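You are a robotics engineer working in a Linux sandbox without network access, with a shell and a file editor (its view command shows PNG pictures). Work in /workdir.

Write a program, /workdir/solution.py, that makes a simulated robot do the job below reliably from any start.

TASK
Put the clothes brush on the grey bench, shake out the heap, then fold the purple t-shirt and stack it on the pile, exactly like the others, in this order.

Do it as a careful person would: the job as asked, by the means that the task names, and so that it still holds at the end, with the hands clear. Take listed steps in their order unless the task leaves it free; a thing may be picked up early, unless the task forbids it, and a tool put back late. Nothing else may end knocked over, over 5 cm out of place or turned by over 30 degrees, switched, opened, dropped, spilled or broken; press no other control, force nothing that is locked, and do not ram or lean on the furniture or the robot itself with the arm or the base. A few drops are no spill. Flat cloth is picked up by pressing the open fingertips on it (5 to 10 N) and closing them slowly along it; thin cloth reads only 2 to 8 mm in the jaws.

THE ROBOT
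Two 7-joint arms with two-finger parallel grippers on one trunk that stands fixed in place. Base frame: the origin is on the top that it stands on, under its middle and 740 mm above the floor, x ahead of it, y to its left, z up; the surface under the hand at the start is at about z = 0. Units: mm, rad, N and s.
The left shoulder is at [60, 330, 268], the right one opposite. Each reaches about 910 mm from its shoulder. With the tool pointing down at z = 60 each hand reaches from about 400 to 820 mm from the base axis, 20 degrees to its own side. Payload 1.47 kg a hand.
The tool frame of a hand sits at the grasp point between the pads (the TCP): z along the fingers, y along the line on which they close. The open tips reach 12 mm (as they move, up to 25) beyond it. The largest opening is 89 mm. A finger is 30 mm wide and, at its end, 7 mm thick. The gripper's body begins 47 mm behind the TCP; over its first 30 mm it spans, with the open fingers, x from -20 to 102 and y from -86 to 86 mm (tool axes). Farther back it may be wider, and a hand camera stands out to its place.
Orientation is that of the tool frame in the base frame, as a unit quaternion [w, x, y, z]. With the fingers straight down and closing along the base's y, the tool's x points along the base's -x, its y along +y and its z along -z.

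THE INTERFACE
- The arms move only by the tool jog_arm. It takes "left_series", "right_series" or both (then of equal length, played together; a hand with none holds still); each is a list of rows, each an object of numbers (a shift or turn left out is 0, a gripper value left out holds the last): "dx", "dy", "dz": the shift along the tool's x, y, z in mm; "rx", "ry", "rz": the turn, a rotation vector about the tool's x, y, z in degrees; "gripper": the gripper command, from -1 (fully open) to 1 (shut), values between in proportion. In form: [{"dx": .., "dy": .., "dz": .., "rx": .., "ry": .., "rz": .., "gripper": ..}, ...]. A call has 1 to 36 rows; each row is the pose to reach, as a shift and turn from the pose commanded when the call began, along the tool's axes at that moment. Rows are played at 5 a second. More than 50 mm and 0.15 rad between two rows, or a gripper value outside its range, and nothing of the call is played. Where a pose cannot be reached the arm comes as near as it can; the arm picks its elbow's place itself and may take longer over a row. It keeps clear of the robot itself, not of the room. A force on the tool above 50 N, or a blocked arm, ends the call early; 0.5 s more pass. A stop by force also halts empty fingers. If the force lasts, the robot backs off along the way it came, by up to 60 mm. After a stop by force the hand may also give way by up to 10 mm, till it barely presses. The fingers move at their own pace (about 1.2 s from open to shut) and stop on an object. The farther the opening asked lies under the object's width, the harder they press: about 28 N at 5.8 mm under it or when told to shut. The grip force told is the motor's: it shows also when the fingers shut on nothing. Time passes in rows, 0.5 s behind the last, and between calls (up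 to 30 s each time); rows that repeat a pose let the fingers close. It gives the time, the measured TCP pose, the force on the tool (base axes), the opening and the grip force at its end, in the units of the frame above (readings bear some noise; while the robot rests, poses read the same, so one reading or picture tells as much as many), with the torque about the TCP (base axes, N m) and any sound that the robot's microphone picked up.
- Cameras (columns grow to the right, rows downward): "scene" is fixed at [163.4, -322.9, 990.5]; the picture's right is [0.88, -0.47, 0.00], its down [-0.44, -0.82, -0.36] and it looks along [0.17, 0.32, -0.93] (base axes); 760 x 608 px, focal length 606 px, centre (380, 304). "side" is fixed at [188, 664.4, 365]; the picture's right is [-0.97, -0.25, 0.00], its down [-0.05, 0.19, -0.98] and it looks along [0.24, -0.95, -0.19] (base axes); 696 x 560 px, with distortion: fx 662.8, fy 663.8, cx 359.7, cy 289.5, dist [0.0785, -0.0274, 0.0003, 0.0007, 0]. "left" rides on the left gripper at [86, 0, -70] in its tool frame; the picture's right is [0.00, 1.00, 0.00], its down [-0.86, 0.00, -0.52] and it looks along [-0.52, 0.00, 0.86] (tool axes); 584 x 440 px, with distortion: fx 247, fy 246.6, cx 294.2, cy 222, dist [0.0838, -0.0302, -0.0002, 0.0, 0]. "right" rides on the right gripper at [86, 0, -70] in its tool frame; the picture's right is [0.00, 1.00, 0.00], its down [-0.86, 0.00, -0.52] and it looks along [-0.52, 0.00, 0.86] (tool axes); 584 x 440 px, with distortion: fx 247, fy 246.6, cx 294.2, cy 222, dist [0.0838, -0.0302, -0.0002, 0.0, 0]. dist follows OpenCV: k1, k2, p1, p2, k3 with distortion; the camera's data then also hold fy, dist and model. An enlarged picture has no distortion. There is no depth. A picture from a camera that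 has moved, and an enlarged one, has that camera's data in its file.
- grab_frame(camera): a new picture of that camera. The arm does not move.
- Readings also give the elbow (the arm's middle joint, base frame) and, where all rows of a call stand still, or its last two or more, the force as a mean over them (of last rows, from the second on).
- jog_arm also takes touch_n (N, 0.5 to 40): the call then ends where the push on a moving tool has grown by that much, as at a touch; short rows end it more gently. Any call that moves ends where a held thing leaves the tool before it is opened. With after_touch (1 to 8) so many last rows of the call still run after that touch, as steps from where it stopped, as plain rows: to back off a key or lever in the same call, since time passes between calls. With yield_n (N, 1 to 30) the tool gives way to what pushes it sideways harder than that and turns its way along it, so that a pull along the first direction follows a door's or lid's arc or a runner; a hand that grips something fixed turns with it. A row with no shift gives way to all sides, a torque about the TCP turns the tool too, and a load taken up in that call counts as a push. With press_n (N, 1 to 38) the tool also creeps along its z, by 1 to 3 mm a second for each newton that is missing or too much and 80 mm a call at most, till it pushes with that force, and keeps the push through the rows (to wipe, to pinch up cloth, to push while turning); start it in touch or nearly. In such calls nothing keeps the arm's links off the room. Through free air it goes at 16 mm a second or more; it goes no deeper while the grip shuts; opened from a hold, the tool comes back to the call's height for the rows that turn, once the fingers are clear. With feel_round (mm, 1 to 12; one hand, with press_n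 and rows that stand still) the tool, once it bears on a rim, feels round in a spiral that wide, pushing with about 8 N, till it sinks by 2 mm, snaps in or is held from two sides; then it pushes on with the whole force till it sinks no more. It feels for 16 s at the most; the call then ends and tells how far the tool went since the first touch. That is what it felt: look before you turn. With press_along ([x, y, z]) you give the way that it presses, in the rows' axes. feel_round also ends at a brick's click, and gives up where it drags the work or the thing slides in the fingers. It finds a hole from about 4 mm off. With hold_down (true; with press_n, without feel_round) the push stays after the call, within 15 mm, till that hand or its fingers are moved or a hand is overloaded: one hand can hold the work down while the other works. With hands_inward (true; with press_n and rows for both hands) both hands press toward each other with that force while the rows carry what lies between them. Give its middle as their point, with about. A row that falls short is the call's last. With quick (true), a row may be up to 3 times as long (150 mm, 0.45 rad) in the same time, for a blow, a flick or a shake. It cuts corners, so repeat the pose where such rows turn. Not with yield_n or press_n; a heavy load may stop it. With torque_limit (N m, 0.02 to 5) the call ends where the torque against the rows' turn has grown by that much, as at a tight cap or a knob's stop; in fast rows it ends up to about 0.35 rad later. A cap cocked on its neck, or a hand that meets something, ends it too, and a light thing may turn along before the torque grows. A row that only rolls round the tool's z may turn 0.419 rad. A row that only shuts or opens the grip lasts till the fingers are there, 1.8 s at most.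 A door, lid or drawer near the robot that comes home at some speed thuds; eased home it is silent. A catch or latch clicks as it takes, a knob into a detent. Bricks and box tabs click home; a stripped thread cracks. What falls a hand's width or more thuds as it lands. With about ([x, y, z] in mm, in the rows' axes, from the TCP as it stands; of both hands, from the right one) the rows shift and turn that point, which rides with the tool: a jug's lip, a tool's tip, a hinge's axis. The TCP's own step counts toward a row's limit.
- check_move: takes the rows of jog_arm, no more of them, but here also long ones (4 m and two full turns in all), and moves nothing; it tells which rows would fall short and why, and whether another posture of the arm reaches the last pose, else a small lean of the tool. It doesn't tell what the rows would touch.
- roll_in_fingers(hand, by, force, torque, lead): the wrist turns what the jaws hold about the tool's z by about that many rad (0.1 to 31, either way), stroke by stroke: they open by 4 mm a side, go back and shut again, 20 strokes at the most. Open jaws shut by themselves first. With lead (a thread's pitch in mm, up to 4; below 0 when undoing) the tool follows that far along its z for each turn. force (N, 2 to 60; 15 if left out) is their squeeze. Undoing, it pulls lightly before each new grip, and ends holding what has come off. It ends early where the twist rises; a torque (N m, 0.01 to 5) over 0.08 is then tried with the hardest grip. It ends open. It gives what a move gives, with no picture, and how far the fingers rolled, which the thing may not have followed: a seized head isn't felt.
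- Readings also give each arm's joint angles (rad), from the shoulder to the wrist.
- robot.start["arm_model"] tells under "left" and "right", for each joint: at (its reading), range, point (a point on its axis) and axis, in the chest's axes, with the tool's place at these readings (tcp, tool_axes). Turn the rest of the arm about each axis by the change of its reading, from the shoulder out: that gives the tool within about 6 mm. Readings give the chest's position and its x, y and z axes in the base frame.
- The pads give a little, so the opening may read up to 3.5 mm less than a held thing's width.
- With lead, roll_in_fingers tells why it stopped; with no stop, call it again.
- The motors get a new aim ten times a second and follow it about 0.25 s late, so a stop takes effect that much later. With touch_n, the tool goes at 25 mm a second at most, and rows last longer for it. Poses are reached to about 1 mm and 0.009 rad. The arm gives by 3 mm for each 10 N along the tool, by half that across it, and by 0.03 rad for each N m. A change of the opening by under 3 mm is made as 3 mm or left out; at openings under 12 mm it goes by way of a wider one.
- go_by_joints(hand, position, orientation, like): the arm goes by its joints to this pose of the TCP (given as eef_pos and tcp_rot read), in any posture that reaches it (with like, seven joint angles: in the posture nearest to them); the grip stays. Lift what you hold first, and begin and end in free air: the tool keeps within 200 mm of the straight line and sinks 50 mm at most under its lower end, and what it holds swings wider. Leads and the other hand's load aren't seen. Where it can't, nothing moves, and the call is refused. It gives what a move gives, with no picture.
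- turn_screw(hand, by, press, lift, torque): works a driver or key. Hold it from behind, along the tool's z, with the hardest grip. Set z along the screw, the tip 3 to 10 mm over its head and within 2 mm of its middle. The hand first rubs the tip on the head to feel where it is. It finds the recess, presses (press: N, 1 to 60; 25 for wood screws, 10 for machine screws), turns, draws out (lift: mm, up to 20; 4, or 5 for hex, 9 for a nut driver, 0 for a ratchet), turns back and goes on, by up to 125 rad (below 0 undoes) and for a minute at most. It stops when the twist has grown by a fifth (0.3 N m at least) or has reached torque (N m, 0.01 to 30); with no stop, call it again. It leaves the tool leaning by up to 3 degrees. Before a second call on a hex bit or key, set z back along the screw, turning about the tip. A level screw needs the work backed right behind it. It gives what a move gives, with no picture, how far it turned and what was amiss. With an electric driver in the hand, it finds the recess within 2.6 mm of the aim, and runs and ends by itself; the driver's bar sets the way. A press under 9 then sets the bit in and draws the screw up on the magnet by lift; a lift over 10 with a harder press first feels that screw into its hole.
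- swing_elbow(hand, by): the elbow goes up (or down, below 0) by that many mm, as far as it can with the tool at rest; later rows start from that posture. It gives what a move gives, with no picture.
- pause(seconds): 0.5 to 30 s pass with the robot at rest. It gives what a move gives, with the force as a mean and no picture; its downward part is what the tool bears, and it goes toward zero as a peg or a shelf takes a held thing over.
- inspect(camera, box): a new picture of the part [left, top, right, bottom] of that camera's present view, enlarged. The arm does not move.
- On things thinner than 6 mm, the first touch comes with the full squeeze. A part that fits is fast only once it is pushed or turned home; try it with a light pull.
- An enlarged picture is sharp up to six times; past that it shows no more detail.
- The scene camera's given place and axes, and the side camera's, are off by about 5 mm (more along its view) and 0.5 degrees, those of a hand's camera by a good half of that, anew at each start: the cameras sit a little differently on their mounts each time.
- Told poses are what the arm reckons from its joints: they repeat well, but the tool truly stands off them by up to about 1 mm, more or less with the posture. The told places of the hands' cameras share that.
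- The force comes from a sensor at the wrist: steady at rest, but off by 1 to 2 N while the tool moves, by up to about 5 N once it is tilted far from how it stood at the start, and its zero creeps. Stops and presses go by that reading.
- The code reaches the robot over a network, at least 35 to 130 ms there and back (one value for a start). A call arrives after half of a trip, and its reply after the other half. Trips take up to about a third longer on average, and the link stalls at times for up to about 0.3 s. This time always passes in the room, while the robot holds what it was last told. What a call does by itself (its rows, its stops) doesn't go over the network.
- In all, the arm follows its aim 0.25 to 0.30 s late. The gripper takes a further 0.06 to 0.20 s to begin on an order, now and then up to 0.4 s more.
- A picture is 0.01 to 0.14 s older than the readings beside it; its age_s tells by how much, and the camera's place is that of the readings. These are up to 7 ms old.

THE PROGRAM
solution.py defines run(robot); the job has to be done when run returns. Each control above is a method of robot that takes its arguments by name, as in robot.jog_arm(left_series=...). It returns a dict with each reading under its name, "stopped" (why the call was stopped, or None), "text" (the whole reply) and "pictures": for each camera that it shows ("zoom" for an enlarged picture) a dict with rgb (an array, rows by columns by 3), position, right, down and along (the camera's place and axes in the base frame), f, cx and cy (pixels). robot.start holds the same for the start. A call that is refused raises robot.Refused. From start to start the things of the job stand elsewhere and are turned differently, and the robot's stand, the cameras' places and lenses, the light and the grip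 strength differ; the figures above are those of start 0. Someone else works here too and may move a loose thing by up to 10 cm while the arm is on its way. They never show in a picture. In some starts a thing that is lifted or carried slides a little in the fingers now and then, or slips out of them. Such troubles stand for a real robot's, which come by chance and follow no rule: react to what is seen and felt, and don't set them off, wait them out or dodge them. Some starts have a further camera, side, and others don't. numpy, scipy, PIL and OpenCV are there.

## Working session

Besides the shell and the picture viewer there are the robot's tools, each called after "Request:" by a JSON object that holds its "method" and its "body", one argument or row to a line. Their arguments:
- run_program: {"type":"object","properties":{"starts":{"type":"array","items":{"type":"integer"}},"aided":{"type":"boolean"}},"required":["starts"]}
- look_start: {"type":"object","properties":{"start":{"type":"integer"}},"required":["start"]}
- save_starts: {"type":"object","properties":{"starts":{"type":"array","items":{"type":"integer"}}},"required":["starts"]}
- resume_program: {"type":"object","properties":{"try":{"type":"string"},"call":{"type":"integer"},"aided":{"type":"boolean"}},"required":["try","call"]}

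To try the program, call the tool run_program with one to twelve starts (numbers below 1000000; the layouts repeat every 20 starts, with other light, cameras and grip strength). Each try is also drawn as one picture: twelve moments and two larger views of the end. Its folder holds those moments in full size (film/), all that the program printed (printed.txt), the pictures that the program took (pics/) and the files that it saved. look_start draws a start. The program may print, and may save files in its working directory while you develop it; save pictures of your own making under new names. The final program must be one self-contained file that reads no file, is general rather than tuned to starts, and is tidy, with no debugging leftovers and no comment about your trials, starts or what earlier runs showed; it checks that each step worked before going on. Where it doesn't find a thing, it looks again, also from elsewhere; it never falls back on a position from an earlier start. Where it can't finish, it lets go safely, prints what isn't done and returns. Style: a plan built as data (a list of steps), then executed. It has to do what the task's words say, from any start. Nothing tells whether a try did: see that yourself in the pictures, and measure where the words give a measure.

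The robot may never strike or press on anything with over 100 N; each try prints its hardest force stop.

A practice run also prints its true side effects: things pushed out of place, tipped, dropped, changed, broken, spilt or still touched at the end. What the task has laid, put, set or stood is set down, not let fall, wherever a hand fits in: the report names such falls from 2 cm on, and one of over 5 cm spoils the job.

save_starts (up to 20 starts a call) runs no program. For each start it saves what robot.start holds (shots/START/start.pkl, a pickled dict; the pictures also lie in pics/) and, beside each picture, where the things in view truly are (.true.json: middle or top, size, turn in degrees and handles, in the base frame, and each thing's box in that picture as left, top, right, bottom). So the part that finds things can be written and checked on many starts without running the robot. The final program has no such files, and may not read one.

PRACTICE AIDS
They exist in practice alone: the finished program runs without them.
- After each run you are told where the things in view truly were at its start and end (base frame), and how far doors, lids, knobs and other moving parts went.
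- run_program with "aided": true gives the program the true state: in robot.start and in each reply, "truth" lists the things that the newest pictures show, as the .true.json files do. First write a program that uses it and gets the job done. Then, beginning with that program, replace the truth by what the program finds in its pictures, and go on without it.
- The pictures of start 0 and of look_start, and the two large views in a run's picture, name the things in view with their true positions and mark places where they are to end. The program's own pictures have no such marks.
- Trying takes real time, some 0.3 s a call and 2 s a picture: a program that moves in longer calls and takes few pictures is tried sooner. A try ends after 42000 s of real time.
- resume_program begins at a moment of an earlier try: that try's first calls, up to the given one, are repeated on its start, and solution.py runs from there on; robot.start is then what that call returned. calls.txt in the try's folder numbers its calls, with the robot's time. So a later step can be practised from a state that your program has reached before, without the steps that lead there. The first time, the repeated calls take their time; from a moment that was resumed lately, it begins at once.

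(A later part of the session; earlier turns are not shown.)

```bash
cd /workdir; cat dev/p4.py
```

```text
# ---------------------------------------------------------------- the job

BRUSH_SIZE, BRUSH_HEIGHT = (122.0, 42.0), 30.0
TRAY_SIZE, TRAY_HEIGHT = (310.0, 230.0), 50.0
PILE_SEEN, PILE_HEIGHT = (340.0, 276.0), 44.0       # the pile's top, short of the collar's points
PACKET = (366.0, 284.0)                             # the folded shirt
PACKET_HEIGHT = 24.0
PINCH_OPENING = 60.0
PLEAT = 20.0                    # a fold comes to lie so far beyond the fingertips that laid it
HANG_X = 235.0                  # the shirt hangs clear of the arms' feet here


class Job:
    def __init__(self, robot):
        self.robot = robot
        self.arms = Arms(robot)
        self.room = self.pile = self.lane = None
        self.tray_home = self.tray_grip = None
        self.tray_parked = False
        self.hold = self.fit = self.strip = self.packet = None
        self.packet_floor = 0.0

    # ------------------------------------------------------------ looking

    def picture(self, hand):
        """A picture by a hand's camera, with points along the links that may stand in its way."""
        reply = self.robot.grab_frame(camera=hand)
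        links = []
        for arm in HANDS:
            position, turn = self.arms.tcp(arm)
            joints = [SHOULDER[arm] * [1, 1, 0], SHOULDER[arm], self.arms.now[arm + "_elbow"], position - turn.apply([0, 0, 247])]
            for start, end in itertools.pairwise(joints + [position] * (arm != hand)):
                links += list(np.linspace(start, end, 8))
        return {**reply["pictures"][hand], "links": links}

    def look(self, places, z=340.0):
        """Pictures from above a place for each hand named."""
        paths = {}
        for hand, place in places.items():
            out = outward(hand, place)
            distance = np.clip(length(place - SHOULDER[hand][:2]) - 50, 200, 700)
            paths[hand] = [{"z": max(self.arms.pose(hand)[2], min(z, 200))},
                           {"place": SHOULDER[hand][:2] + distance * direction(out), "z": z, "heading": out,
                            "lean": 18, "opening": WIDE_OPEN}]
        self.arms.move(paths)
        return [self.picture(hand) for hand in places]

    def rest(self, *hands):
        """Move hands up and aside, out of the other one's way."""
        places = {"left": np.array([270.0, 590.0]), "right": np.array([300.0, max(-560.0, self.room.right + 160)])}
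        self.arms.move({hand: [{"z": max(self.arms.pose(hand)[2], 250)},
                               {"place": places[hand], "z": 310, "heading": outward(hand, places[hand]), "opening": WIDE_OPEN}]
                        for hand in hands})

    def nearer_hand(self, place):
        return "left" if place[1] > 0 else "right"

    def find(self, what, hand, near, size, heights, tolerance=28):
        """Find a thing by its colour and size, from above a place and else from around it."""
        for shift in ((0, 0), (-70, 70), (70, -70), (0, 150)):
            pictures = self.look({hand: near + shift})
            for top, lies_there in heights:
                box = find_box(View(pictures, top - 2), self.room, what, size, tolerance)
                if box and lies_there(box.middle):
                    return box, top
        raise Trouble(f"the {what} is not in sight")

    def on_pile(self, place):
        return self.pile.distance(place) < 0

    def see_shirt(self, z=5.0):
        """Look over the whole lane with both hands; once more from elsewhere if a part was hidden."""
        middle, pictures = np.array([self.room.back - 250, sum(self.lane) / 2]), []
        for shift, apart in ((0, 190), (-110, 250)):
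            pictures += self.look({hand: middle + [shift, SIDE[hand] * apart] for hand in HANDS})
            shirt = Shirt(View(pictures, z), self.room)
            if shirt.hidden < 150:
                break
        return shirt

    def survey(self):
        for hand in sorted(HANDS, key=lambda hand: -SIDE[hand] * self.arms.pose(hand)[1]):
            self.arms.unwind(hand, [425, 20 + 350 * SIDE[hand], 360, 0, 24])
        view = View([self.picture(hand) for hand in HANDS], 0.0)
        self.room = self.arms.room = find_room(view)
        rough = {}
        for what in ("pile", "tray"):
            patches = outlines(opened(view.mask(what, self.room), 20))
            if not patches:
                raise Trouble(f"the {what} is not in sight")
            rough[what] = (patches[0].min(axis=0) + patches[0].max(axis=0)) / 2
        self.rest("left")
        top, _ = self.find("pile", "right", rough["pile"], PILE_SEEN, [(PILE_HEIGHT, lambda _: True)])
        self.pile = Box(top.at(8), PACKET, top.angle)
        self.tray_home = Box(rough["tray"], TRAY_SIZE, 0.0)
        self.lane = (self.pile.corners()[:, 1].max() + 10, self.room.left - 5)

    # ------------------------------------------------------------ the brush and the tray

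    def grasp(self, hand, place, heading, z, opening, width):
        """Take a rigid thing from above."""
        self.arms.move({hand: [{"place": place, "z": max(z + 130, 220), "heading": heading, "opening": opening},
                               {"z": z + 45, "speed": STEADY}]}, speed=STEADY)
        if not self.arms.move({hand: [{"z": z}]}, speed=5, touch_n=6):
            self.arms.move({hand: [{"opening": 0}, {}, {}]}, speed=SLOW)
            if width[0] < self.arms.gap(hand) < width[1]:
                self.arms.holding.add(hand)
                return
        self.arms.move({hand: [{"opening": opening}, {}, {"z": z + 120}]}, speed=STEADY)
        raise Trouble("the fingers did not close on the thing")

    def set_down(self, hand, z, opening):
        """Lower what the hand holds till it stands, at about z, and let go."""
        self.arms.move({hand: [{"z": min(z + 18, self.arms.pose(hand)[2])}]}, speed=SLOW)
        self.arms.move({hand: [{"z": max(z - 20, 3)}]}, speed=3, touch_n=2)
        self.arms.move({hand: [{"opening": opening}, {}, {}, {"z": z + 110}]}, speed=SLOW)

    def find_brush(self, near):
        return self.find("brush", "right", near, BRUSH_SIZE,
                         [(PILE_HEIGHT + BRUSH_HEIGHT, self.on_pile), (BRUSH_HEIGHT, lambda _: True)], tolerance=22)

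    def free_place(self):
        """A clear place for the brush, right of the pile, and its heading there."""
        view = View(self.look({"right": np.array([self.room.back - 230, max(self.pile.middle[1] - 230, self.room.right + 140)])}), 0.0)
        bare = opened(view.mask("bench", self.room), 6)
        clearance = depth_map(closed(bare, 10) & (MAP[..., 0] < self.room.back) & (self.pile.distance(MAP) > 20))
        options = []
        for x, y, axis in itertools.product(np.arange(250, self.room.back - 90, 15),
                                            np.arange(self.room.right + 60, self.pile.middle[1] - 120, 15), (0, 45, 90, 135)):
            place = np.array([x, y])
            room = value_at(clearance, place + np.outer([-45, 0, 45], direction(axis))).min()
            options.append((min(room, 75) - self.pile.distance(place) / 10, room, place, heading_along("right", place, axis)))
        for _, room, place, heading in sorted(options, key=lambda option: -option[0]):
            if room > 40 and self.room.strain("right", place, heading) == 0:
                return place, heading
        raise Trouble("the bench has no free place for the brush")

    def put_brush_on_bench(self):
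        place, heading = self.free_place()
        brush, top = self.find_brush(self.pile.at(0, 70))
        z = top - BRUSH_HEIGHT + 6
        self.grasp("right", brush.middle, heading_along("right", brush.middle, brush.angle), z, 80, (26, 50))
        self.arms.move({"right": [{"z": PILE_HEIGHT + 24}, {"place": place, "heading": heading}]}, speed=SLOW)
        self.set_down("right", 6, 66)
        brush, top = self.find_brush(place)
        if top > BRUSH_HEIGHT or brush.middle[1] > self.pile.middle[1] or self.pile.distance(brush.corners()).min() < 5:
            raise Trouble("the brush does not lie clear of the pile")

    def rim(self, tray, hand, side):
        """Where and with which heading a hand takes the middle of one of the tray's long walls."""
        place = tray.at(0, side * (TRAY_SIZE[1] / 2 - 4))
        return place, heading_along(hand, place, tray.angle)

    def move_tray(self, tray, floor, goal, goal_floor, height):
        options = [(sum(self.room.strain(hand, *self.rim(box, hand, side), z=60) for box in (tray, goal))
                    - SIDE[hand] * side, hand, side) for hand in HANDS for side in (1, -1)]
        strain, hand, side = min(options)
        if strain == math.inf:
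            raise Trouble("no hand reaches the tray")
        self.rest(*(other for other in HANDS if other != hand))
        place, heading = self.rim(tray, hand, side)
        self.grasp(hand, place, heading, floor + 16, 45, (0.8, 8))
        self.arms.move({hand: [{"z": height, "speed": SLOW},
                               {"place": self.rim(goal, hand, side)[0], "heading": heading + goal.angle - tray.angle}]}, speed=40)
        self.set_down(hand, goal_floor + 16, 45)
        return hand

    def find_tray(self, near):
        hand = self.nearer_hand(near)
        self.rest(*(other for other in HANDS if other != hand))
        return self.find("tray", hand, near, TRAY_SIZE, [(PILE_HEIGHT + TRAY_HEIGHT, self.on_pile), (TRAY_HEIGHT, lambda _: True)])

    def park_tray(self):
        """The shirt needs the tray's place too, so the tray waits on the pile."""
        if self.tray_parked:
            return
        self.tray_home, _ = self.find_tray(self.tray_home.middle)
        parking = Box(self.pile.at(0, -15), TRAY_SIZE, self.pile.angle)
        self.move_tray(self.tray_home, 0.0, parking, PILE_HEIGHT, 230)
        self.tray_parked = True

    def return_tray(self):
        near = self.pile.middle
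        for _ in range(3):
            tray, top = self.find_tray(near)
            if length(tray.middle - self.tray_home.middle) < 20 and abs(tray.angle - self.tray_home.angle) < 10:
                self.tray_parked = False
                return
            self.move_tray(tray, top - TRAY_HEIGHT, self.tray_home, 0.0, 110)
            near = self.tray_home.middle
        raise Trouble("the tray is not back in its place")

    # ------------------------------------------------------------ handling cloth

    def easiest(self, hand, place, axis, freedom=90):
        """The strain and heading of the best pinch at a place, with the jaws closing about across an axis."""
        options = []
        for off in sorted(range(-freedom, freedom + 1, 15), key=abs):
            heading = heading_along(hand, place, axis + off)
            options.append((self.room.strain(hand, place, heading) + abs(off) / 3, heading))
        return min(options)

    def pinch(self, spots, top=5.0):
        """Press the open fingertips on the cloth and close them along it. spots: hand -> (place, heading)."""
        if any(self.room.strain(hand, *spot) == math.inf for hand, spot in spots.items()):
            raise Trouble("the place to pinch is out of reach")
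        approach = {hand: [{"place": place, "z": top + 90, "heading": heading, "opening": PINCH_OPENING},
                           {"z": top + 4, "speed": 35}] for hand, (place, heading) in spots.items()}
        for force in (6, 9):
            self.arms.move(approach)
            self.arms.move({hand: [{}, {"opening": 0}, {}] for hand in approach}, speed=STEADY, press_n=force)
            self.arms.holding |= {hand for hand in approach if self.arms.gap(hand) > 1.2}
            approach = {hand: [{"z": top + 20}, {"opening": PINCH_OPENING}, {"z": top, "speed": SLOW}]
                        for hand in approach if hand not in self.arms.holding}
            if not approach:
                return
        raise Trouble("the fingers caught no cloth")

    def lay(self, start, end, slope_from, low, width=None):
        """Let what hangs from the bar come down at 45 degrees between two places, and let go of it."""
        run = length(end - start)
        slope = min(run, slope_from - low)
        width = width or self.arms.bar()[5]
        self.arms.carry([{"place": start, "z": slope_from},
                         {"place": start + (end - start) * slope / run, "z": slope_from - slope},
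                         {"place": end, "z": low, "width": width, "speed": SLOW}, {},
                         {"opening": 36}, {}, {"z": low + 90}])

    def note_hold(self, middle, width, trail, slack=0.0):
        trail = np.array([trail, 0.0])
        self.hold = Hold(middle - slack * trail + np.outer([1, -1], [0, width / 2]), trail, slack)

    def nearest_x(self, ys, heading, spare=0.0):
        """The least x at which both hands work at ease, at the given y of each."""
        for x in np.arange(205.0, 300.0, 5.0):
            if all(self.room.strain(hand, np.array([x - spare, y]), heading) < math.inf for hand, y in zip(HANDS, ys)):
                return x
        return HANG_X

    # ------------------------------------------------------------ shaking out

    def pinch_edge(self):
        """Take the shirt, however it lies, by the most pointed bit of its edge."""
        shirt = self.see_shirt(z=12)
        options = []
        for angle in range(-180, 180, 15):
            tip, inward, bulk = shirt.tip(direction(angle))
            place = tip + 30 * direction(inward)
            heading = wrap(inward + 180, outward("left", place))
            options.append((bulk / 100 + self.room.strain("left", place, heading), angle, place, heading))
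        _, _, place, heading = min(options)
        self.rest("right")
        self.pinch({"left": (place, heading)}, top=14)

    def shake_and_trail(self, height):
        """Shake the shirt in the left hand, and lower it till its lowest end lies on the bench."""
        place = np.array([min(270.0, self.room.back - 400), max(self.lane[0] + 150, -60.0)])
        up, down = {"z": height}, {"z": height - 110}
        self.arms.move({"left": [{"place": place, "z": height - 250, "heading": outward("left", place)},
                                 up, down, down, up, up, down, down, up, up, up,
                                 {"place": [330, place[1] + 330], "z": height - 360, "heading": 0, "speed": 55}]})
        return place

    def see_tail(self, hand, near):
        view = View(self.look({hand: near}, z=250), 6.0)
        tip, inward, _ = Shirt(view, self.room).tip(direction(-90))
        return tip, inward

    def pinch_tail(self, hand, tip, inward):
        place = tip + 27 * direction(inward)
        self.pinch({hand: (place, self.easiest(hand, place, inward)[1])}, top=8)

    def shake_out(self):
        """The lowest point of a hanging shirt is a corner, so end with a corner in each hand."""
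        self.pinch_edge()
        for turn in range(4):
            place = self.shake_and_trail(880 if turn else 720)
            if turn:
                tip, inward = self.see_tail("right", place + [40, -40])
                left = self.arms.pose("left")
                span = length(tip - left[:2]) + left[2]
                if span > 790 or turn == 3:
                    self.pinch_tail("right", tip, inward)
                    return self.stretch_and_lay(min(span, 860) - 190, 470)
                self.rest("right")
            self.arms.move({"left": [{"place": [330, place[1] + 420], "z": 230}, {"place": [330, place[1] + 450], "z": 50},
                                     {"opening": 60}, {}, {"z": 200}]}, speed=70)
            self.pinch_tail("left", *self.see_tail("left", place + [40, 40]))

    def stretch_and_lay(self, width, depth):
        """Pull the shirt taut between the hands, shake it, and lay it down away from the robot."""
        y = sum(self.lane) / 2
        start, end = np.array([HANG_X, y]), np.array([self.room.back - 68, y])
        self.arms.carry([{"z": 150}, {"place": start + [30, 0], "z": 580, "angle": 90, "width": width}, {}, {}], speed=80)
        self.arms.carry([{"width": 900}], speed=5, touch_n=3)
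        width = self.arms.bar()[5] - 12
        up, down = {"z": 580}, {"z": 490}
        self.arms.carry([{"width": width - 20}, down, down, up, up, down, down, up, {"width": width}, {}], speed=FAST)
        slope_from = np.clip(depth - 15, end[0] - start[0], 520)
        self.lay(start, end, slope_from, 14, min(width, self.lane[1] - self.lane[0] - 50))
        self.note_hold(end, width, -1, slope_from - (end[0] - start[0]))

    # ------------------------------------------------------------ spreading

    def see_fit(self):
        self.fit = Fit.best(self.see_shirt(), self.hold)

    def best_pair(self):
        """Of the landmarks in sight, the two that bring the shirt nearest to lying spread."""
        ranks = {("hem", "shoulder", True): 0, ("hem", "sleeve", False): 2, ("hem", "shoulder", False): 2.5,
                 ("hem", "sleeve", True): 3, ("hem", "hem", False): 3.5, ("shoulder", "shoulder", False): 3.5}
        spots, options = self.fit.spots(), []
        pinches = {(key, hand): self.easiest(hand, *spots[key][:2]) for key in spots for hand in HANDS}
        for left, right in itertools.permutations(spots, 2):
            rank = ranks.get((*sorted([left[0], right[0]]), left[1] == right[1]))
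            span = spots[left][0] - spots[right][0]
            if rank is None or length(span) < 230 or span[1] < -40:
                continue
            ends = np.array([np.multiply(LANDMARKS[name][0], [1, side]) for name, side in (left, right)])
            same_as_before = length(ends - self.fit.held).max() < 110
            strain = pinches[left, "left"][0] + pinches[right, "right"][0]
            cost = rank + spots[left][2] + spots[right][2] + 2.5 * same_as_before + strain / 80
            options.append((cost, ends, {hand: (spots[key][0], pinches[key, hand][1]) for key, hand in zip((left, right), HANDS)}))
        cost, ends, pinch = min(options, key=lambda option: option[0], default=(math.inf, None, None))
        if cost == math.inf or self.fit.score < 150:
            raise Trouble("no two corners of the shirt can be made out")
        return ends, pinch

    def spread(self):
        """Take better and better pairs of corners, till the shirt lies flat along the bench."""
        for _ in range(5):
            self.see_fit()
            if self.fit.fold_ends() is not None:
                return
            ends, spots = self.best_pair()
            self.pinch(spots)
            across = direction(bearing(ends[1] - ends[0]) + 90)
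            self.stretch_and_lay(length(ends[1] - ends[0]) - 80, np.abs((PATTERN - ends[0]) @ across).max())
        raise Trouble("the shirt does not come to lie flat")

    # ------------------------------------------------------------ folding
    # Each fold is pinched on its line and lifted, so that the flap hangs; laid down again, the flap trails under.

    def pinch_line(self, ends, top=5.0):
        """Pinch both ends of a line that runs along the bench. Returns the side, in y, of the first end."""
        side = 1 if ends[0][1] > ends[1][1] else -1
        axis = bearing(ends[1] - ends[0])
        self.pinch({hand: (end, self.easiest(hand, end, axis, 45)[1]) for hand, end in zip(HANDS, ends[::side])}, top)
        return side

    def fold_first_side(self):
        """Tuck one side under; a shirt that lies on its face is first turned over by the same hold."""
        turned_over = False
        for _ in range(4):
            ends = self.fit.fold_ends()
            if ends is None:
                raise Trouble("the shirt does not lie spread")
            turned_over = not turned_over and not self.fit.face_up()
            away = self.hold.trail[0] * (-1 if turned_over else 1)
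            collar = self.pinch_line(ends)
            y = self.lane[0] + 360 - 18 * collar
            width = self.arms.bar()[5]
            near, far = self.nearest_x([y + width / 2, y - width / 2], 90), self.room.back - 100
            start, end = ([HANG_X, y], [far, y]) if away > 0 else ([far + 25, y], [near, y])
            start, end = np.array(start), np.array(end)
            self.arms.carry([{"z": 60, "speed": STEADY}, {"place": [340, y], "z": 540, "angle": 90}, {}, {},
                             {"place": start, "z": 500, "speed": STEADY}, {}], speed=80)
            self.lay(start, end, length(end - start) - 10, 14)
            self.note_hold(end + [away * PLEAT, 0], width, -away)
            self.see_fit()
            if not turned_over and self.fit.face_up() and self.second_line() is not None:
                return
        raise Trouble("the first side does not fold")

    def second_line(self):
        """The ends of the second fold, a packet's width from the first, if that is straight and in its place."""
        ends, shirt, trail = self.fit.fold_ends(), self.fit.shirt, self.hold.trail
        if ends is None:
            return None
        along = (shirt.edge - ends[0]) @ direction(bearing(ends[1] - ends[0]))
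        fold = (shirt.normals @ trail < -0.8) & (along > -10) & (along < length(ends[1] - ends[0]) + 10)
        if np.count_nonzero(fold) < 40:
            return None
        line = np.polyfit(shirt.edge[fold, 1], shirt.edge[fold, 0], 1)
        crooked = np.abs(np.polyval(line, shirt.edge[fold, 1]) - shirt.edge[fold, 0]).max()
        off = np.polyval(line, ends[:, 1]) + trail[0] * (PACKET[1] - 4) - ends[:, 0]
        return ends + np.outer(off, [1, 0]) if crooked < 20 and np.abs(off).max() < 32 else None

    def fold_second_side(self):
        """Only peel this side up: lifted all the way, the shirt would let its first fold fall open."""
        ends = self.second_line()
        collar = self.pinch_line(ends)
        bar, rise = self.arms.bar(), np.array([205.0, 125.0])[::collar]
        inward = -self.hold.trail[0] * direction(bar[4] - 90)
        skew = math.degrees(math.asin((rise[0] - rise[1]) / bar[5])) * self.hold.trail[0]
        self.arms.carry([{"z": 25}, {"place": bar[:2] + (rise.mean() - 5) * inward, "z": rise + 25, "angle": bar[4] + skew}, {}, {},
                         {"place": bar[:2] + PLEAT * inward, "z": 20, "angle": bar[4], "speed": 35}, {},
                         {"opening": 36}, {}, {"z": 110}])
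        shirt = self.see_shirt(z=10)
        self.strip = box_round(shirt.edge, near_angle=90 * collar)
        self.check_shape(shirt, self.strip, (660, PACKET[1]), (45, 22), 18)

    def check_shape(self, shirt, box, size, tolerance, stray):
        if (np.abs(np.subtract(box.size, size)) > tolerance).any():
            raise Trouble(f"the folded shirt measures {box.size[0]:.0f} by {box.size[1]:.0f} mm")
        if np.abs(box.local(shirt.edge)[:, 1]).max() > box.size[1] / 2 + stray:
            raise Trouble("a part of the shirt sticks out")
        self.seen = shirt

    def fold_across(self):
        """Tuck the hem half under, and lay the packet where it leaves the tray's place free."""
        strip = self.strip
        line = strip.local(self.seen.edge)[:, 0].max() - PACKET[0] - 8
        ends = [strip.at(line, side * (strip.size[1] / 2 - 24)) for side in (1, -1)]
        for heading, order in ((0.0, ends), (strip.angle, ends[::-1])):
            pinches = {hand: self.easiest(hand, end, strip.angle + 90) for hand, end in zip(HANDS, order)}
            spots = {hand: (end, pinches[hand][1]) for hand, end in zip(HANDS, order)}
            if sum(strain for strain, _ in pinches.values()) < 100 and order[0][0] > 240 - 999 * (order[0][1] < 280):
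                break
        self.pinch(spots, top=10)
        free = (self.lane[0], self.tray_home.corners()[:, 1].min())
        if order is ends:
            y, angle = sum(free) / 2, 90.0
            end = np.array([self.nearest_x([y + 120, y - 120], 90), y])
        else:
            angle = self.arms.bar()[4]
            end = np.array([strip.middle[0], sum(free) / 2]) - (PACKET[0] / 2 - PLEAT) * direction(heading)
        self.lay_packet(end, heading, angle, 0.0)

    def lay_packet(self, end, heading, angle, floor):
        """Lay the shirt, held by its cross fold, so that the collar comes to lie toward heading."""
        hang = PACKET[0] - PLEAT
        start = end + (hang + 20) * direction(heading)
        start += direction(heading) * min(0, self.room.back - 60 - start[0] - 120 * abs(direction(heading)[1]))
        self.arms.carry([{"z": self.packet_floor + 60}, {"z": max(floor, self.packet_floor) + hang + 35},
                         {"place": start, "z": floor + hang + 35, "angle": angle}, {}, {}])
        self.lay(start, end, floor + hang, floor + PACKET_HEIGHT + 4)
        self.packet, self.packet_floor = Box(end + (PACKET[0] / 2 - PLEAT) * direction(heading), PACKET, heading), floor
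        self.see_packet()

    def see_packet(self):
        hand = self.nearer_hand(self.packet.middle)
        self.rest(*(other for other in HANDS if other != hand))
        pictures = self.look({hand: self.packet.middle}, z=self.packet_floor + 350)
        shirt = Shirt(View(pictures, self.packet_floor + PACKET_HEIGHT * 0.6), self.room)
        box = box_round(shirt.edge, near_angle=self.packet.angle)
        reach = box.local(shirt.edge)[:, 0].max() + box.size[0] / 2
        self.packet = Box(box.at((reach - box.size[0]) / 2), (reach, box.size[1]), box.angle)
        self.check_shape(shirt, self.packet, PACKET, (24, 22), 15)

    def stack(self):
        """Carry the packet by its fold and lay it on the pile; again, allowing for the error, if it lies off."""
        aim = self.pile.at(PLEAT - PACKET[0] / 2)
        for _ in range(3):
            packet = self.packet
            corners = [packet.at(26 - packet.size[0] / 2, SIDE[hand] * (packet.size[1] / 2 - 28)) for hand in HANDS]
            self.pinch({hand: (corner, self.easiest(hand, corner, packet.angle + 90)[1]) for hand, corner in zip(HANDS, corners)},
                       top=self.packet_floor + PACKET_HEIGHT)
            self.lay_packet(aim, self.pile.angle, self.pile.angle + 90, PILE_HEIGHT)
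            if np.abs(self.pile.local(self.packet.corners()) - self.pile.local(self.pile.corners())).max() < 20:
                return
            aim = aim + self.pile.middle - self.packet.middle
        raise Trouble("the shirt does not lie square on the pile")

    # ------------------------------------------------------------ ending

    def let_go(self):
        """Put down whatever is held, and open the hands above it."""
        for hand in HANDS:
            if self.arms.opening[hand] < 10:
                self.arms.holding.clear()
                self.arms.move({hand: [{"z": min(self.arms.pose(hand)[2], 130)}]}, speed=STEADY)
                self.arms.move({hand: [{"z": 20}]}, speed=5, touch_n=4)
                self.arms.move({hand: [{"opening": 60}, {}, {"z": 220}]}, speed=STEADY)

    def clear_hands(self):
        self.rest(*HANDS)


@dataclass
class Step:
    name: str
    action: callable
    tries: int = 3
    back_to: str = None         # where to go on after a failure; by default this step is repeated


PLAN = [
    Step("look over the bench", Job.survey),
    Step("put the brush on the bench", Job.put_brush_on_bench, tries=5),
    Step("make room", Job.park_tray, tries=4),
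    Step("shake out the heap", Job.shake_out, tries=4),
    Step("spread the shirt", Job.spread, back_to="shake out the heap"),
    Step("fold the first side", Job.fold_first_side, back_to="spread the shirt"),
    Step("fold the second side", Job.fold_second_side, back_to="shake out the heap"),
    Step("fold the hem under", Job.fold_across, back_to="shake out the heap"),
    Step("put the tray back", Job.return_tray),
    Step("stack the shirt on the pile", Job.stack, tries=1),
    Step("clear the hands", Job.clear_hands),
]


def run(robot):
    job = Job(robot)
    names = [step.name for step in PLAN]
    failures = dict.fromkeys(names, 0)
    index = 0
    while index < len(PLAN):
        step = PLAN[index]
        try:
            step.action(job)
            print(f"done: {step.name}")
            index += 1
        except (Trouble, robot.Refused) as trouble:
            print(f"could not {step.name}: {trouble}")
            failures[step.name] += 1
            if job.room:
                job.let_go()
            if failures[step.name] >= step.tries:
                print("not done: " + ", ".join(names[index:]))
                return
            index = names.index(step.back_to or step.name)
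```

```bash
cd /workdir; cat sim/cloth.py; cat dev/load.py dev/geo.py dev/mk.sh dev/e6.py
```

```text
import numpy as np, cv2
from scipy.spatial import Delaunay
from jit import build
TH = 2.6; DT = 0.001; MAXC = 60000
def sort(n:'i', O:'i*', LO:'v*'):
    for i in range(1, n):
        k = O[i]; j = i; x = LO[k].w
        while j > 0:
            if LO[O[j - 1]].w <= x: break
            O[j] = O[j - 1]; j -= 1
        O[j] = k
def tri_bary(p:'v', a:'v', b:'v', c:'v') -> 'v':
    e = b - a; f = c - a; q = p - a
    ee = dot(e, e); ef = dot(e, f); ff = dot(f, f); d = 1. / (ee * ff - ef * ef + 1e-6)
    u = (ff * dot(q, e) - ef * dot(q, f)) * d; v = (ee * dot(q, f) - ef * dot(q, e)) * d
    return vec(1. - u - v, u, v)
def add(m:'i', a:'i', b:'i', c:'i', d:'i', w:'v', X:'v*', V:'v*', CI:'i*', CW:'v*', CN:'v*', look:'f') -> 'i':
    r = X[a] * w.x + X[b] * w.y + X[c] * w.z + X[d] * w.w; l = sqrt(dot(r, r)) + 1e-6; r = r / l
    vn = dot(r, V[a] * w.x + V[b] * w.y + V[c] * w.z + V[d] * w.w)
    if l + min(vn, 0.) * look > TH + 0.9 or m >= MAXC: return m
    CI[4 * m] = a; CI[4 * m + 1] = b; CI[4 * m + 2] = c; CI[4 * m + 3] = d; CW[m] = w; CN[m] = r
    return m + 1
def detect(n:'i', ne:'i', nt:'i', X:'v*', V:'v*', E:'i*', T:'i*', O1:'i*', O2:'i*', LO:'v*', HI:'v*', SL:'v*', SH:'v*', CI:'i*', CW:'v*', CN:'v*', look:'f') -> 'i':
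    ax = vec(.45, .7, .55); g = TH * .5 + .45; m = 0
    for i in range(n):
        p = vec(X[i].x, X[i].y, X[i].z, dot(X[i], ax)); q = p + vec(V[i].x, V[i].y, V[i].z, dot(V[i], ax)) * look
        LO[i] = min(p, q) - g; HI[i] = max(p, q) + g
    for i in range(nt):
        LO[n + i] = min(LO[T[3 * i]], LO[T[3 * i + 1]], LO[T[3 * i + 2]]); HI[n + i] = max(HI[T[3 * i]], HI[T[3 * i + 1]], HI[T[3 * i + 2]])
    for i in range(ne):
        LO[n + nt + i] = min(LO[E[2 * i]], LO[E[2 * i + 1]]); HI[n + nt + i] = max(HI[E[2 * i]], HI[E[2 * i + 1]])
    sort(n + nt, O1, LO); sort(ne, O2, LO)
    for i in range(n + nt):
        SL[i] = LO[O1[i]]; SH[i] = HI[O1[i]]
    for i in range(n + nt):
        lo = SL[i]; hi = SH[i]; s = O1[i]
        for j in range(i + 1, n + nt):
            if SL[j].w > hi.w: break
            o = max(SL[j] - hi, lo - SH[j])
            if max(o.x, o.y, o.z) > 0. or (s < n) == (O1[j] < n): continue
            v = min(s, O1[j]); t = 3 * (max(s, O1[j]) - n); a = T[t]; b = T[t + 1]; c = T[t + 2]
            if v == a or v == b or v == c: continue
            w = tri_bary(X[v], X[a], X[b], X[c])
            if min(w.x, w.y, w.z) < -.12: continue
            w = max(w, 0.); w = w / (w.x + w.y + w.z)
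            m = add(m, v, a, b, c, vec(1., -w.x, -w.y, -w.z), X, V, CI, CW, CN, look)
    for i in range(ne):
        SL[i] = LO[O2[i]]; SH[i] = HI[O2[i]]
    for i in range(ne):
        lo = SL[i]; hi = SH[i]; a = E[2 * (O2[i] - n - nt)]; b = E[2 * (O2[i] - n - nt) + 1]; e = X[b] - X[a]; ee = dot(e, e)
        for j in range(i + 1, ne):
            if SL[j].w > hi.w: break
            o = max(SL[j] - hi, lo - SH[j])
            if max(o.x, o.y, o.z) > 0.: continue
            c = E[2 * (O2[j] - n - nt)]; d = E[2 * (O2[j] - n - nt) + 1]
            if a == c or a == d or b == c or b == d: continue
            f = X[d] - X[c]; q = X[a] - X[c]; ef = dot(e, f); ff = dot(f, f); det = ee * ff - ef * ef
            if det < .01 * ee * ff: continue
            u = (ef * dot(f, q) - ff * dot(e, q)) / det; k = (ee * dot(f, q) - ef * dot(e, q)) / det
            if u < .05 or u > .95 or k < .05 or k > .95: continue
            m = add(m, a, b, c, d, vec(1. - u, u, k - 1., -k), X, V, CI, CW, CN, look)
    return m
def touch(p:'v', old:'v', nrm:'v', depth:'f', mu:'f') -> 'v':
    if depth <= 0.: return p
    d = p - old; d = d - nrm * dot(d, nrm)
    return p + nrm * depth - d * min(1., mu * depth / (sqrt(dot(d, d)) + 1e-9))
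def step(ns:'i', n:'i', ne:'i', nb:'i', m:'i', X:'v*', V:'v*', P:'v*', W:'f*', N:'v*', E:'i*', EL:'f*', B:'i*', BK:'v*', CI:'i*', CW:'v*', CN:'v*', F:'v*', no:'i', OB:'v*', wall:'f', left:'f', mu:'f', muc:'f'):
    for s in range(ns):
        for i in range(nb):
            a = B[4 * i]; b = B[4 * i + 1]; c = B[4 * i + 2]; d = B[4 * i + 3]; k = BK[i]
            r = X[a] * k.x + X[b] * k.y + X[c] * k.z + X[d] * k.w + (V[a] * k.x + V[b] * k.y + V[c] * k.z + V[d] * k.w) * .01
            V[a] -= r * (k.x * W[a]); V[b] -= r * (k.y * W[b]); V[c] -= r * (k.z * W[c]); V[d] -= r * (k.w * W[d])
        for i in range(n):
            vn = dot(V[i], N[i])
            V[i] += (vec(0., 0., -9810.) - V[i] * .7 - N[i] * (vn * (1.5 + abs(vn) * .003))) * (DT * W[i])
            P[i] = X[i] + V[i] * DT
        for it in range(2):
            for j in range(ne):
                i = j if it == 0 else ne - 1 - j
                a = E[2 * i]; b = E[2 * i + 1]; r = P[b] - P[a]; w = W[a] + W[b]
                c1 = 1. - EL[i] / (sqrt(dot(r, r)) + 1e-6)
                r = r * (c1 * (1. if c1 > 0. else .03) / (w + 1e-6))
                P[a] += r * W[a]; P[b] -= r * W[b]
                if w == 1.:
                    F[a] += r; F[b] -= r
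        for i in range(m):
            a = CI[4 * i]; b = CI[4 * i + 1]; c = CI[4 * i + 2]; d = CI[4 * i + 3]; k = CW[i]
            r = P[a] * k.x + P[b] * k.y + P[c] * k.z + P[d] * k.w; depth = min(TH - dot(r, CN[i]), 1.5) * .25
            if depth <= 0.: continue
            kw = k * vec(W[a], W[b], W[c], W[d]); w = dot(kw, k) + kw.w * k.w
            if w < .15: continue
            r = (touch(r, X[a] * k.x + X[b] * k.y + X[c] * k.z + X[d] * k.w, CN[i], depth, muc) - r) / w
            P[a] += r * kw.x; P[b] += r * kw.y; P[c] += r * kw.z; P[d] += r * kw.w
        for i in range(n):
            p = P[i]; x = X[i]
            if W[i] > 0.:
                if p.y < left and p.z > -30.: p = touch(p, x, vec(0., 0., 1.), 1.3 - p.z, mu)
                p = touch(p, x, vec(-1., 0., 0.), p.x + 2. - wall, mu)
                for j in range(no):
                    o = OB[2 * j]; h = OB[2 * j + 1]; r = p - o
                    if p.z > h.z + 2. or r.x * r.x + r.y * r.y > (h.x + h.y + h.w + 2.) * (h.x + h.y + h.w + 2.): continue
                    ux = vec(sqrt(1. - o.w * o.w), o.w, 0.); uy = vec(-o.w, ux.x, 0.)
                    r = r - ux * max(-h.x, min(h.x, dot(r, ux))) - uy * max(-h.y, min(h.y, dot(r, uy))) - vec(0., 0., min(p.z, h.z - h.w))
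                    r = vec(r.x, r.y, r.z); l = sqrt(dot(r, r)) + 1e-6
                    p = touch(p, x, r / l, min(h.w + 1.3 - l, 1.), mu * 1.3)
                V[i] = (p - x) / DT
            X[i] = p
def normals(n:'i', nt:'i', X:'v*', T:'i*', N:'v*'):
    for i in range(n): N[i] = vec(0., 0., 0.)
    for i in range(nt):
        a = T[3 * i]; b = T[3 * i + 1]; c = T[3 * i + 2]; r = cross(X[b] - X[a], X[c] - X[a])
        N[a] += r; N[b] += r; N[c] += r
    for i in range(n): N[i] = N[i] / (sqrt(dot(N[i], N[i])) + 1e-6)
def raster(nt:'i', T:'i*', S:'v*', A:'v*', w:'i', h:'i', Z:'f*', OUT:'v*'):
    for i in range(nt):
        a = S[T[3 * i]]; b = S[T[3 * i + 1]]; c = S[T[3 * i + 2]]; lo = min(a, b, c); hi = max(a, b, c)
        det = (b.x - a.x) * (c.y - a.y) - (b.y - a.y) * (c.x - a.x)
        if lo.z < 20. or abs(det) < 1e-4: continue
        for y in range(max(0, floor(lo.y)), min(h, floor(hi.y) + 2)):
            for x in range(max(0, floor(lo.x)), min(w, floor(hi.x) + 2)):
                u = ((x - a.x) * (c.y - a.y) - (y - a.y) * (c.x - a.x)) / det; v = ((b.x - a.x) * (y - a.y) - (b.y - a.y) * (x - a.x)) / det
                z = a.z + u * (b.z - a.z) + v * (c.z - a.z)
                if u >= 0. and v >= 0. and u + v <= 1. and z < Z[y * w + x]:
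                    q = A[T[3 * i]] * (1. - u - v) + A[T[3 * i + 1]] * u + A[T[3 * i + 2]] * v
                    Z[y * w + x] = z; OUT[y * w + x] = vec(q.x, q.y, q.z, det)
K = build(sort, tri_bary, add, detect, touch, step, normals, raster)
HALF = np.array([(0, -5), (72, -17), (90, 2), (203, 44), (367, 154), (285, 276), (243, 255), (240, 652)], float)
POLY = np.vstack([HALF, HALF[:0:-1] * [-1, 1]])
def f4(a): o = np.zeros((len(a), 4), 'f4'); o[:, :a.shape[1]] = a; return o
class Cloth:
    def __init__(s, h=19., c=16., mu=.5, muc=.55):
        pts = []
        for a, b in zip(POLY, np.roll(POLY, -1, 0)):
            k = max(1, round(np.linalg.norm(b - a) / h)); pts += [a + (b - a) * i / k for i in range(k)]
        pg = POLY.astype('f4')
        for j, y in enumerate(np.arange(0, 652, h * .866)):
            pts += [(x, y) for x in (np.arange(-30, 31) + .5 * (j % 2)) * h if cv2.pointPolygonTest(pg, (float(x), float(y)), True) > h * .55]
        U = np.array(pts); T = Delaunay(U).simplices
        T = T[[cv2.pointPolygonTest(pg, tuple(map(float, U[t].mean(0))), True) > 1 for t in T]]
        cr = lambda a, b: a[..., 0] * b[..., 1] - a[..., 1] * b[..., 0]
        fl = cr(U[T[:, 1]] - U[T[:, 0]], U[T[:, 2]] - U[T[:, 0]]) < 0; T[fl] = T[fl][:, ::-1]
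        ed = {}
        for t in T:
            for i in range(3): ed.setdefault(tuple(sorted((t[i], t[i - 1]))), []).append(t[i - 2])
        s.U, s.T, s.E = U, np.ascontiguousarray(T, 'i4'), np.array(list(ed), 'i4'); n = s.n = len(U)
        s.E = np.ascontiguousarray(s.E[np.random.RandomState(0).permutation(len(s.E))])
        s.EL = np.linalg.norm(U[s.E[:, 0]] - U[s.E[:, 1]], axis=1).astype('f4'); s.area = cv2.contourArea(pg)
        B, BK = [], []
        for (a, b), o in ed.items():
            if len(o) == 2:
                e = U[b] - U[a]; l = np.linalg.norm(e); t = [(U[k] - U[a]) @ e / l / l for k in o]; hh = [abs(cr(e, U[k] - U[a])) / l for k in o]
                k = np.array([-(1 - t[0]) / hh[0] - (1 - t[1]) / hh[1], -t[0] / hh[0] - t[1] / hh[1], 1 / hh[0], 1 / hh[1]])
                B.append([a, b, *o]); BK.append(k * np.sqrt(9810 * c ** 3 * 2 * l / sum(hh) / (s.area / n) * DT))
        s.B, s.BK = np.array(B, 'i4'), np.array(BK, 'f4'); s.mu, s.muc = mu, muc
        s.X = f4(U); s.X[:, 2] = 2; s.V, s.P, s.N, s.F = (np.zeros((n, 4), 'f4') for _ in range(4)); s.W = np.ones(n, 'f4')
        nt, ne = len(T), len(s.E); s.O1 = np.arange(n + nt, dtype='i4'); s.O2 = np.arange(n + nt, n + nt + ne, dtype='i4')
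        s.LO, s.HI, s.SL, s.SH = (np.zeros((n + nt + ne, 4), 'f4') for _ in range(4))
        s.CI = np.zeros(4 * MAXC, 'i4'); s.CW, s.CN = np.zeros((MAXC, 4), 'f4'), np.zeros((MAXC, 4), 'f4')
        s.OB = np.zeros((0, 4), 'f4'); s.wall = s.left = 1e5
    def advance(s, ms):
        s.F[:] = 0; K['normals'](s.n, len(s.T), s.X, s.T, s.N)
        k = 5 if np.abs(s.V).max() > 250 else 10
        for _ in range(ms // k):
            s.m = K['detect'](s.n, len(s.E), len(s.T), s.X, s.V, s.E, s.T, s.O1, s.O2, s.LO, s.HI, s.SL, s.SH, s.CI, s.CW, s.CN, k * DT)
            K['step'](k, s.n, len(s.E), len(s.B), s.m, s.X, s.V, s.P, s.W, s.N, s.E, s.EL, s.B, s.BK, s.CI, s.CW, s.CN, s.F, len(s.OB) // 2, s.OB, s.wall, s.left, s.mu, s.muc)
        s.F *= .15 / s.n * 1e-3 / DT ** 2 / ms
    def view(s, axes=(0, 1, 2), box=(-500, 500, -500, 500), res=2.):
        w, h = int((box[1] - box[0]) / res), int((box[3] - box[2]) / res); X = s.X
        S = f4(np.c_[(X[:, axes[0]] - box[0]) / res, (box[3] - X[:, axes[1]]) / res, 5000 - X[:, axes[2]]]); Z = np.full((h, w), 1e4, 'f4'); O = np.zeros((h, w, 4), 'f4')
        K['raster'](len(s.T), s.T, S, f4(np.c_[s.U, np.abs(s.N[:, axes[2]])]), w, h, Z, O)
        im = np.where((O[..., 3:] > 0), [200, 120, 150], [120, 120, 220]) * (.4 + .6 * O[..., 2:3]) * (1 - .15 * ((O[..., :1] // 48 + O[..., 1:2] // 48) % 2))
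        im[cv2.dilate(-Z, np.ones((2, 2))) + Z > 2] *= .4; im[Z > 9e3] = 200; return im.astype('u1')
if __name__ == '__main__':
    import time
    c = Cloth(); print(c.n, len(c.E)); c.X[:, 1] -= 300; ims = []
    def go(ids, d, T):
        t = time.time(); c.W[:] = 1; c.W[ids] = 0; c.V[ids, :3] = np.array(d) / T
        for _ in range(int(T * 50)): c.advance(20)
        print('%.2f s/s' % ((time.time() - t) / T), c.m, c.F[ids].sum(0).round(2), np.abs(c.V).max(), c.X[:, 2].min(), c.X[:, 2].max())
        ims.append(np.vstack([c.view(res=4), c.view((1, 2, 0), (-500, 500, -50, 950), 4)]))
    near = lambda p: np.nonzero(np.linalg.norm(c.U - p, axis=1) < 20)[0]
    go(near([60, 300]), [0, 0, 600], 2); go(near([60, 300]), [0, 0, -500], 2); go([], [0, 0, 0], 1)
    go(near([235, 645]), [0, 0, 900], 3); go(near([235, 645]), [0, 0, 0], 1); go(near([235, 645]), [0, -700, -880], 4); go([], [0, 0, 0], 1)
    cv2.imwrite('/tmp/m.png', np.hstack(ims))
import sys,glob,time,os,pickle; sys.path.insert(0,'/workdir/dev')
for _f in ('p1','p2','p3','p4'):
    if os.path.exists(f'/workdir/dev/{_f}.py'): exec(compile(open(f'/workdir/dev/{_f}.py').read(),f'/workdir/dev/{_f}.py','exec'))
import geo
def rgb(v):
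    c=np.exp(np.dstack([v.light+v.tint[...,1],v.light,v.light+v.tint[...,0]]))*140*v.seen[...,None]
    return np.clip(c,0,255).astype('u1')
def up(im): return np.ascontiguousarray(im[::-1,::-1])
def line(im,pts,col,close=True): cv2.polylines(im,[to_cells(pts)],close,col,1)
def sheet(ims,cols,scale=1,out='/tmp/m.png'):
    ims=list(ims)+[np.zeros_like(ims[0])]*(-len(ims)%cols)
    m=np.vstack([np.hstack(ims[i:i+cols]) for i in range(0,len(ims),cols)]); cv2.imwrite(out,cv2.resize(m,None,fx=scale,fy=scale,interpolation=cv2.INTER_AREA))
import json,glob,pickle,numpy as np,cv2
def truth(s):
    T={}
    for f in glob.glob(f'/workdir/shots/{s}/pics/*.true.json'):
        for t in json.load(open(f))['things']: T[t['name']]=t
    return T
def start(s): return pickle.load(open(f'/workdir/shots/{s}/start.pkl','rb'))
def loadpic(path):
    p=json.load(open(path.replace('.png','.json'))); p={k:(np.array(v) if isinstance(v,list) else v) for k,v in p.items()}
    p['rgb']=cv2.imread(path)[:,:,::-1].copy(); return p
def rays(p,uv):
    uv=np.asarray(uv,float).reshape(-1,2)
    K=np.array([[p['f'],0,p['cx']],[0,p.get('fy',p['f']),p['cy']],[0,0,1.]])
    n=cv2.undistortPoints(uv[:,None],K,np.array(p.get('dist',np.zeros(5)),float))[:,0]
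    return n[:,:1]*p['right']+n[:,1:]*p['down']+p['along']
def proj(p,X):
    d=np.asarray(X,float)-p['position']; z=d@p['along']; x=d@p['right']/z; y=d@p['down']/z
    if 'dist' in p:
        k1,k2,p1,p2,_=p['dist']; r2=np.minimum(x*x+y*y,2.6); g=1+k1*r2+k2*r2*r2
        x,y=x*g+2*p1*x*y+p2*(r2+2*x*x),y*g+p1*(r2+2*y*y)+2*p2*x*y
    return np.stack([x*p['f']+p['cx'],y*p.get('fy',p['f'])+p['cy']],-1)
def ortho(p,z=0,x=(-150,800),y=(-1000,900),res=2.):
    X,Y=np.meshgrid(np.arange(x[1],x[0],-res),np.arange(y[1],y[0],-res),indexing='ij')
    uv=proj(p,np.stack([X,Y,np.full_like(X,z)],-1)).astype(np.float32)
    return cv2.remap(p['rgb'],uv[...,0],uv[...,1],cv2.INTER_LINEAR)
#!/bin/bash
cd /workdir/dev; cat "$@" > ../solution.py; python3 -m py_compile ../solution.py

import time
LOG = open('log.txt', 'w')
def log(*a): print(*a, file=LOG, flush=True)
def run(robot):
    A = Arms(robot); S = robot.start
    cx, cy = [t for t in S['truth'] if 'bench' in t['name']][0]['top'][:2]
    A.room = Room(cx - 390, cx + 390, cy - 690, cy + 690)
    def st(tag): log(tag, 'clk', A.now['clock'], A.now['stopped'], *[f"| {A.pose(h).round(1).tolist()} F{A.now[h+'_force']} gap {A.gap(h)} g{A.now[h+'_grip_force']}" for h in HANDS])
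    for h in HANDS:
        A.unwind(h, [400, SIDE[h] * 330, 360, 0, 24]); st('unwind')
    T = {t['name']: t for r in (S, robot.grab_frame(camera='left'), robot.grab_frame(camera='right')) for t in r['truth']}
    pl = np.array(T['folded pink t-shirt']['centre'][:2]); tr = np.array(T['laundry tray']['centre'][:2])
    A.move({'right': [dict(place=pl - [45, 0], z=300, heading=0, lean=22)], 'left': [dict(place=[max(tr[0] - 45, 260), max(tr[1], pl[1] + 500)], z=300, heading=0, lean=22)]}); st('look')
    r = [robot.grab_frame(camera=c) for c in HANDS]
    log({t['name']: t.get('centre', t.get('top')) for q in r for t in q['truth']})
    if cy in (-3, -103):
        P = {'left': np.array([cx + 280, cy + 300]), 'right': np.array([cx + 280, cy + 0])}
        for z0, n in ((6, 2), (30, 2), (30, 0)):
            A.move({h: [dict(z=280), dict(place=P[h], heading=90, opening=60), dict(z=z0, speed=70)] if z0 == 6 else [dict(z=z0, opening=60)] for h in HANDS}); st('hover')
            A.move({h: [{}] * n + [dict(opening=0), {}] for h in HANDS}, speed=STEADY, press_n=6); st('press'); log(A.now['text'][:400])
        A.move({h: [dict(z=30, opening=60)] for h in HANDS})
        for v in (5, 3):
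            A.move({h: [dict(z=-15)] for h in HANDS}, speed=v, touch_n=5); st('touch'); log(A.now['text'][:300])
            A.move({h: [dict(z=30)] for h in HANDS})
        A.move({h: [dict(z=250)] for h in HANDS})
```

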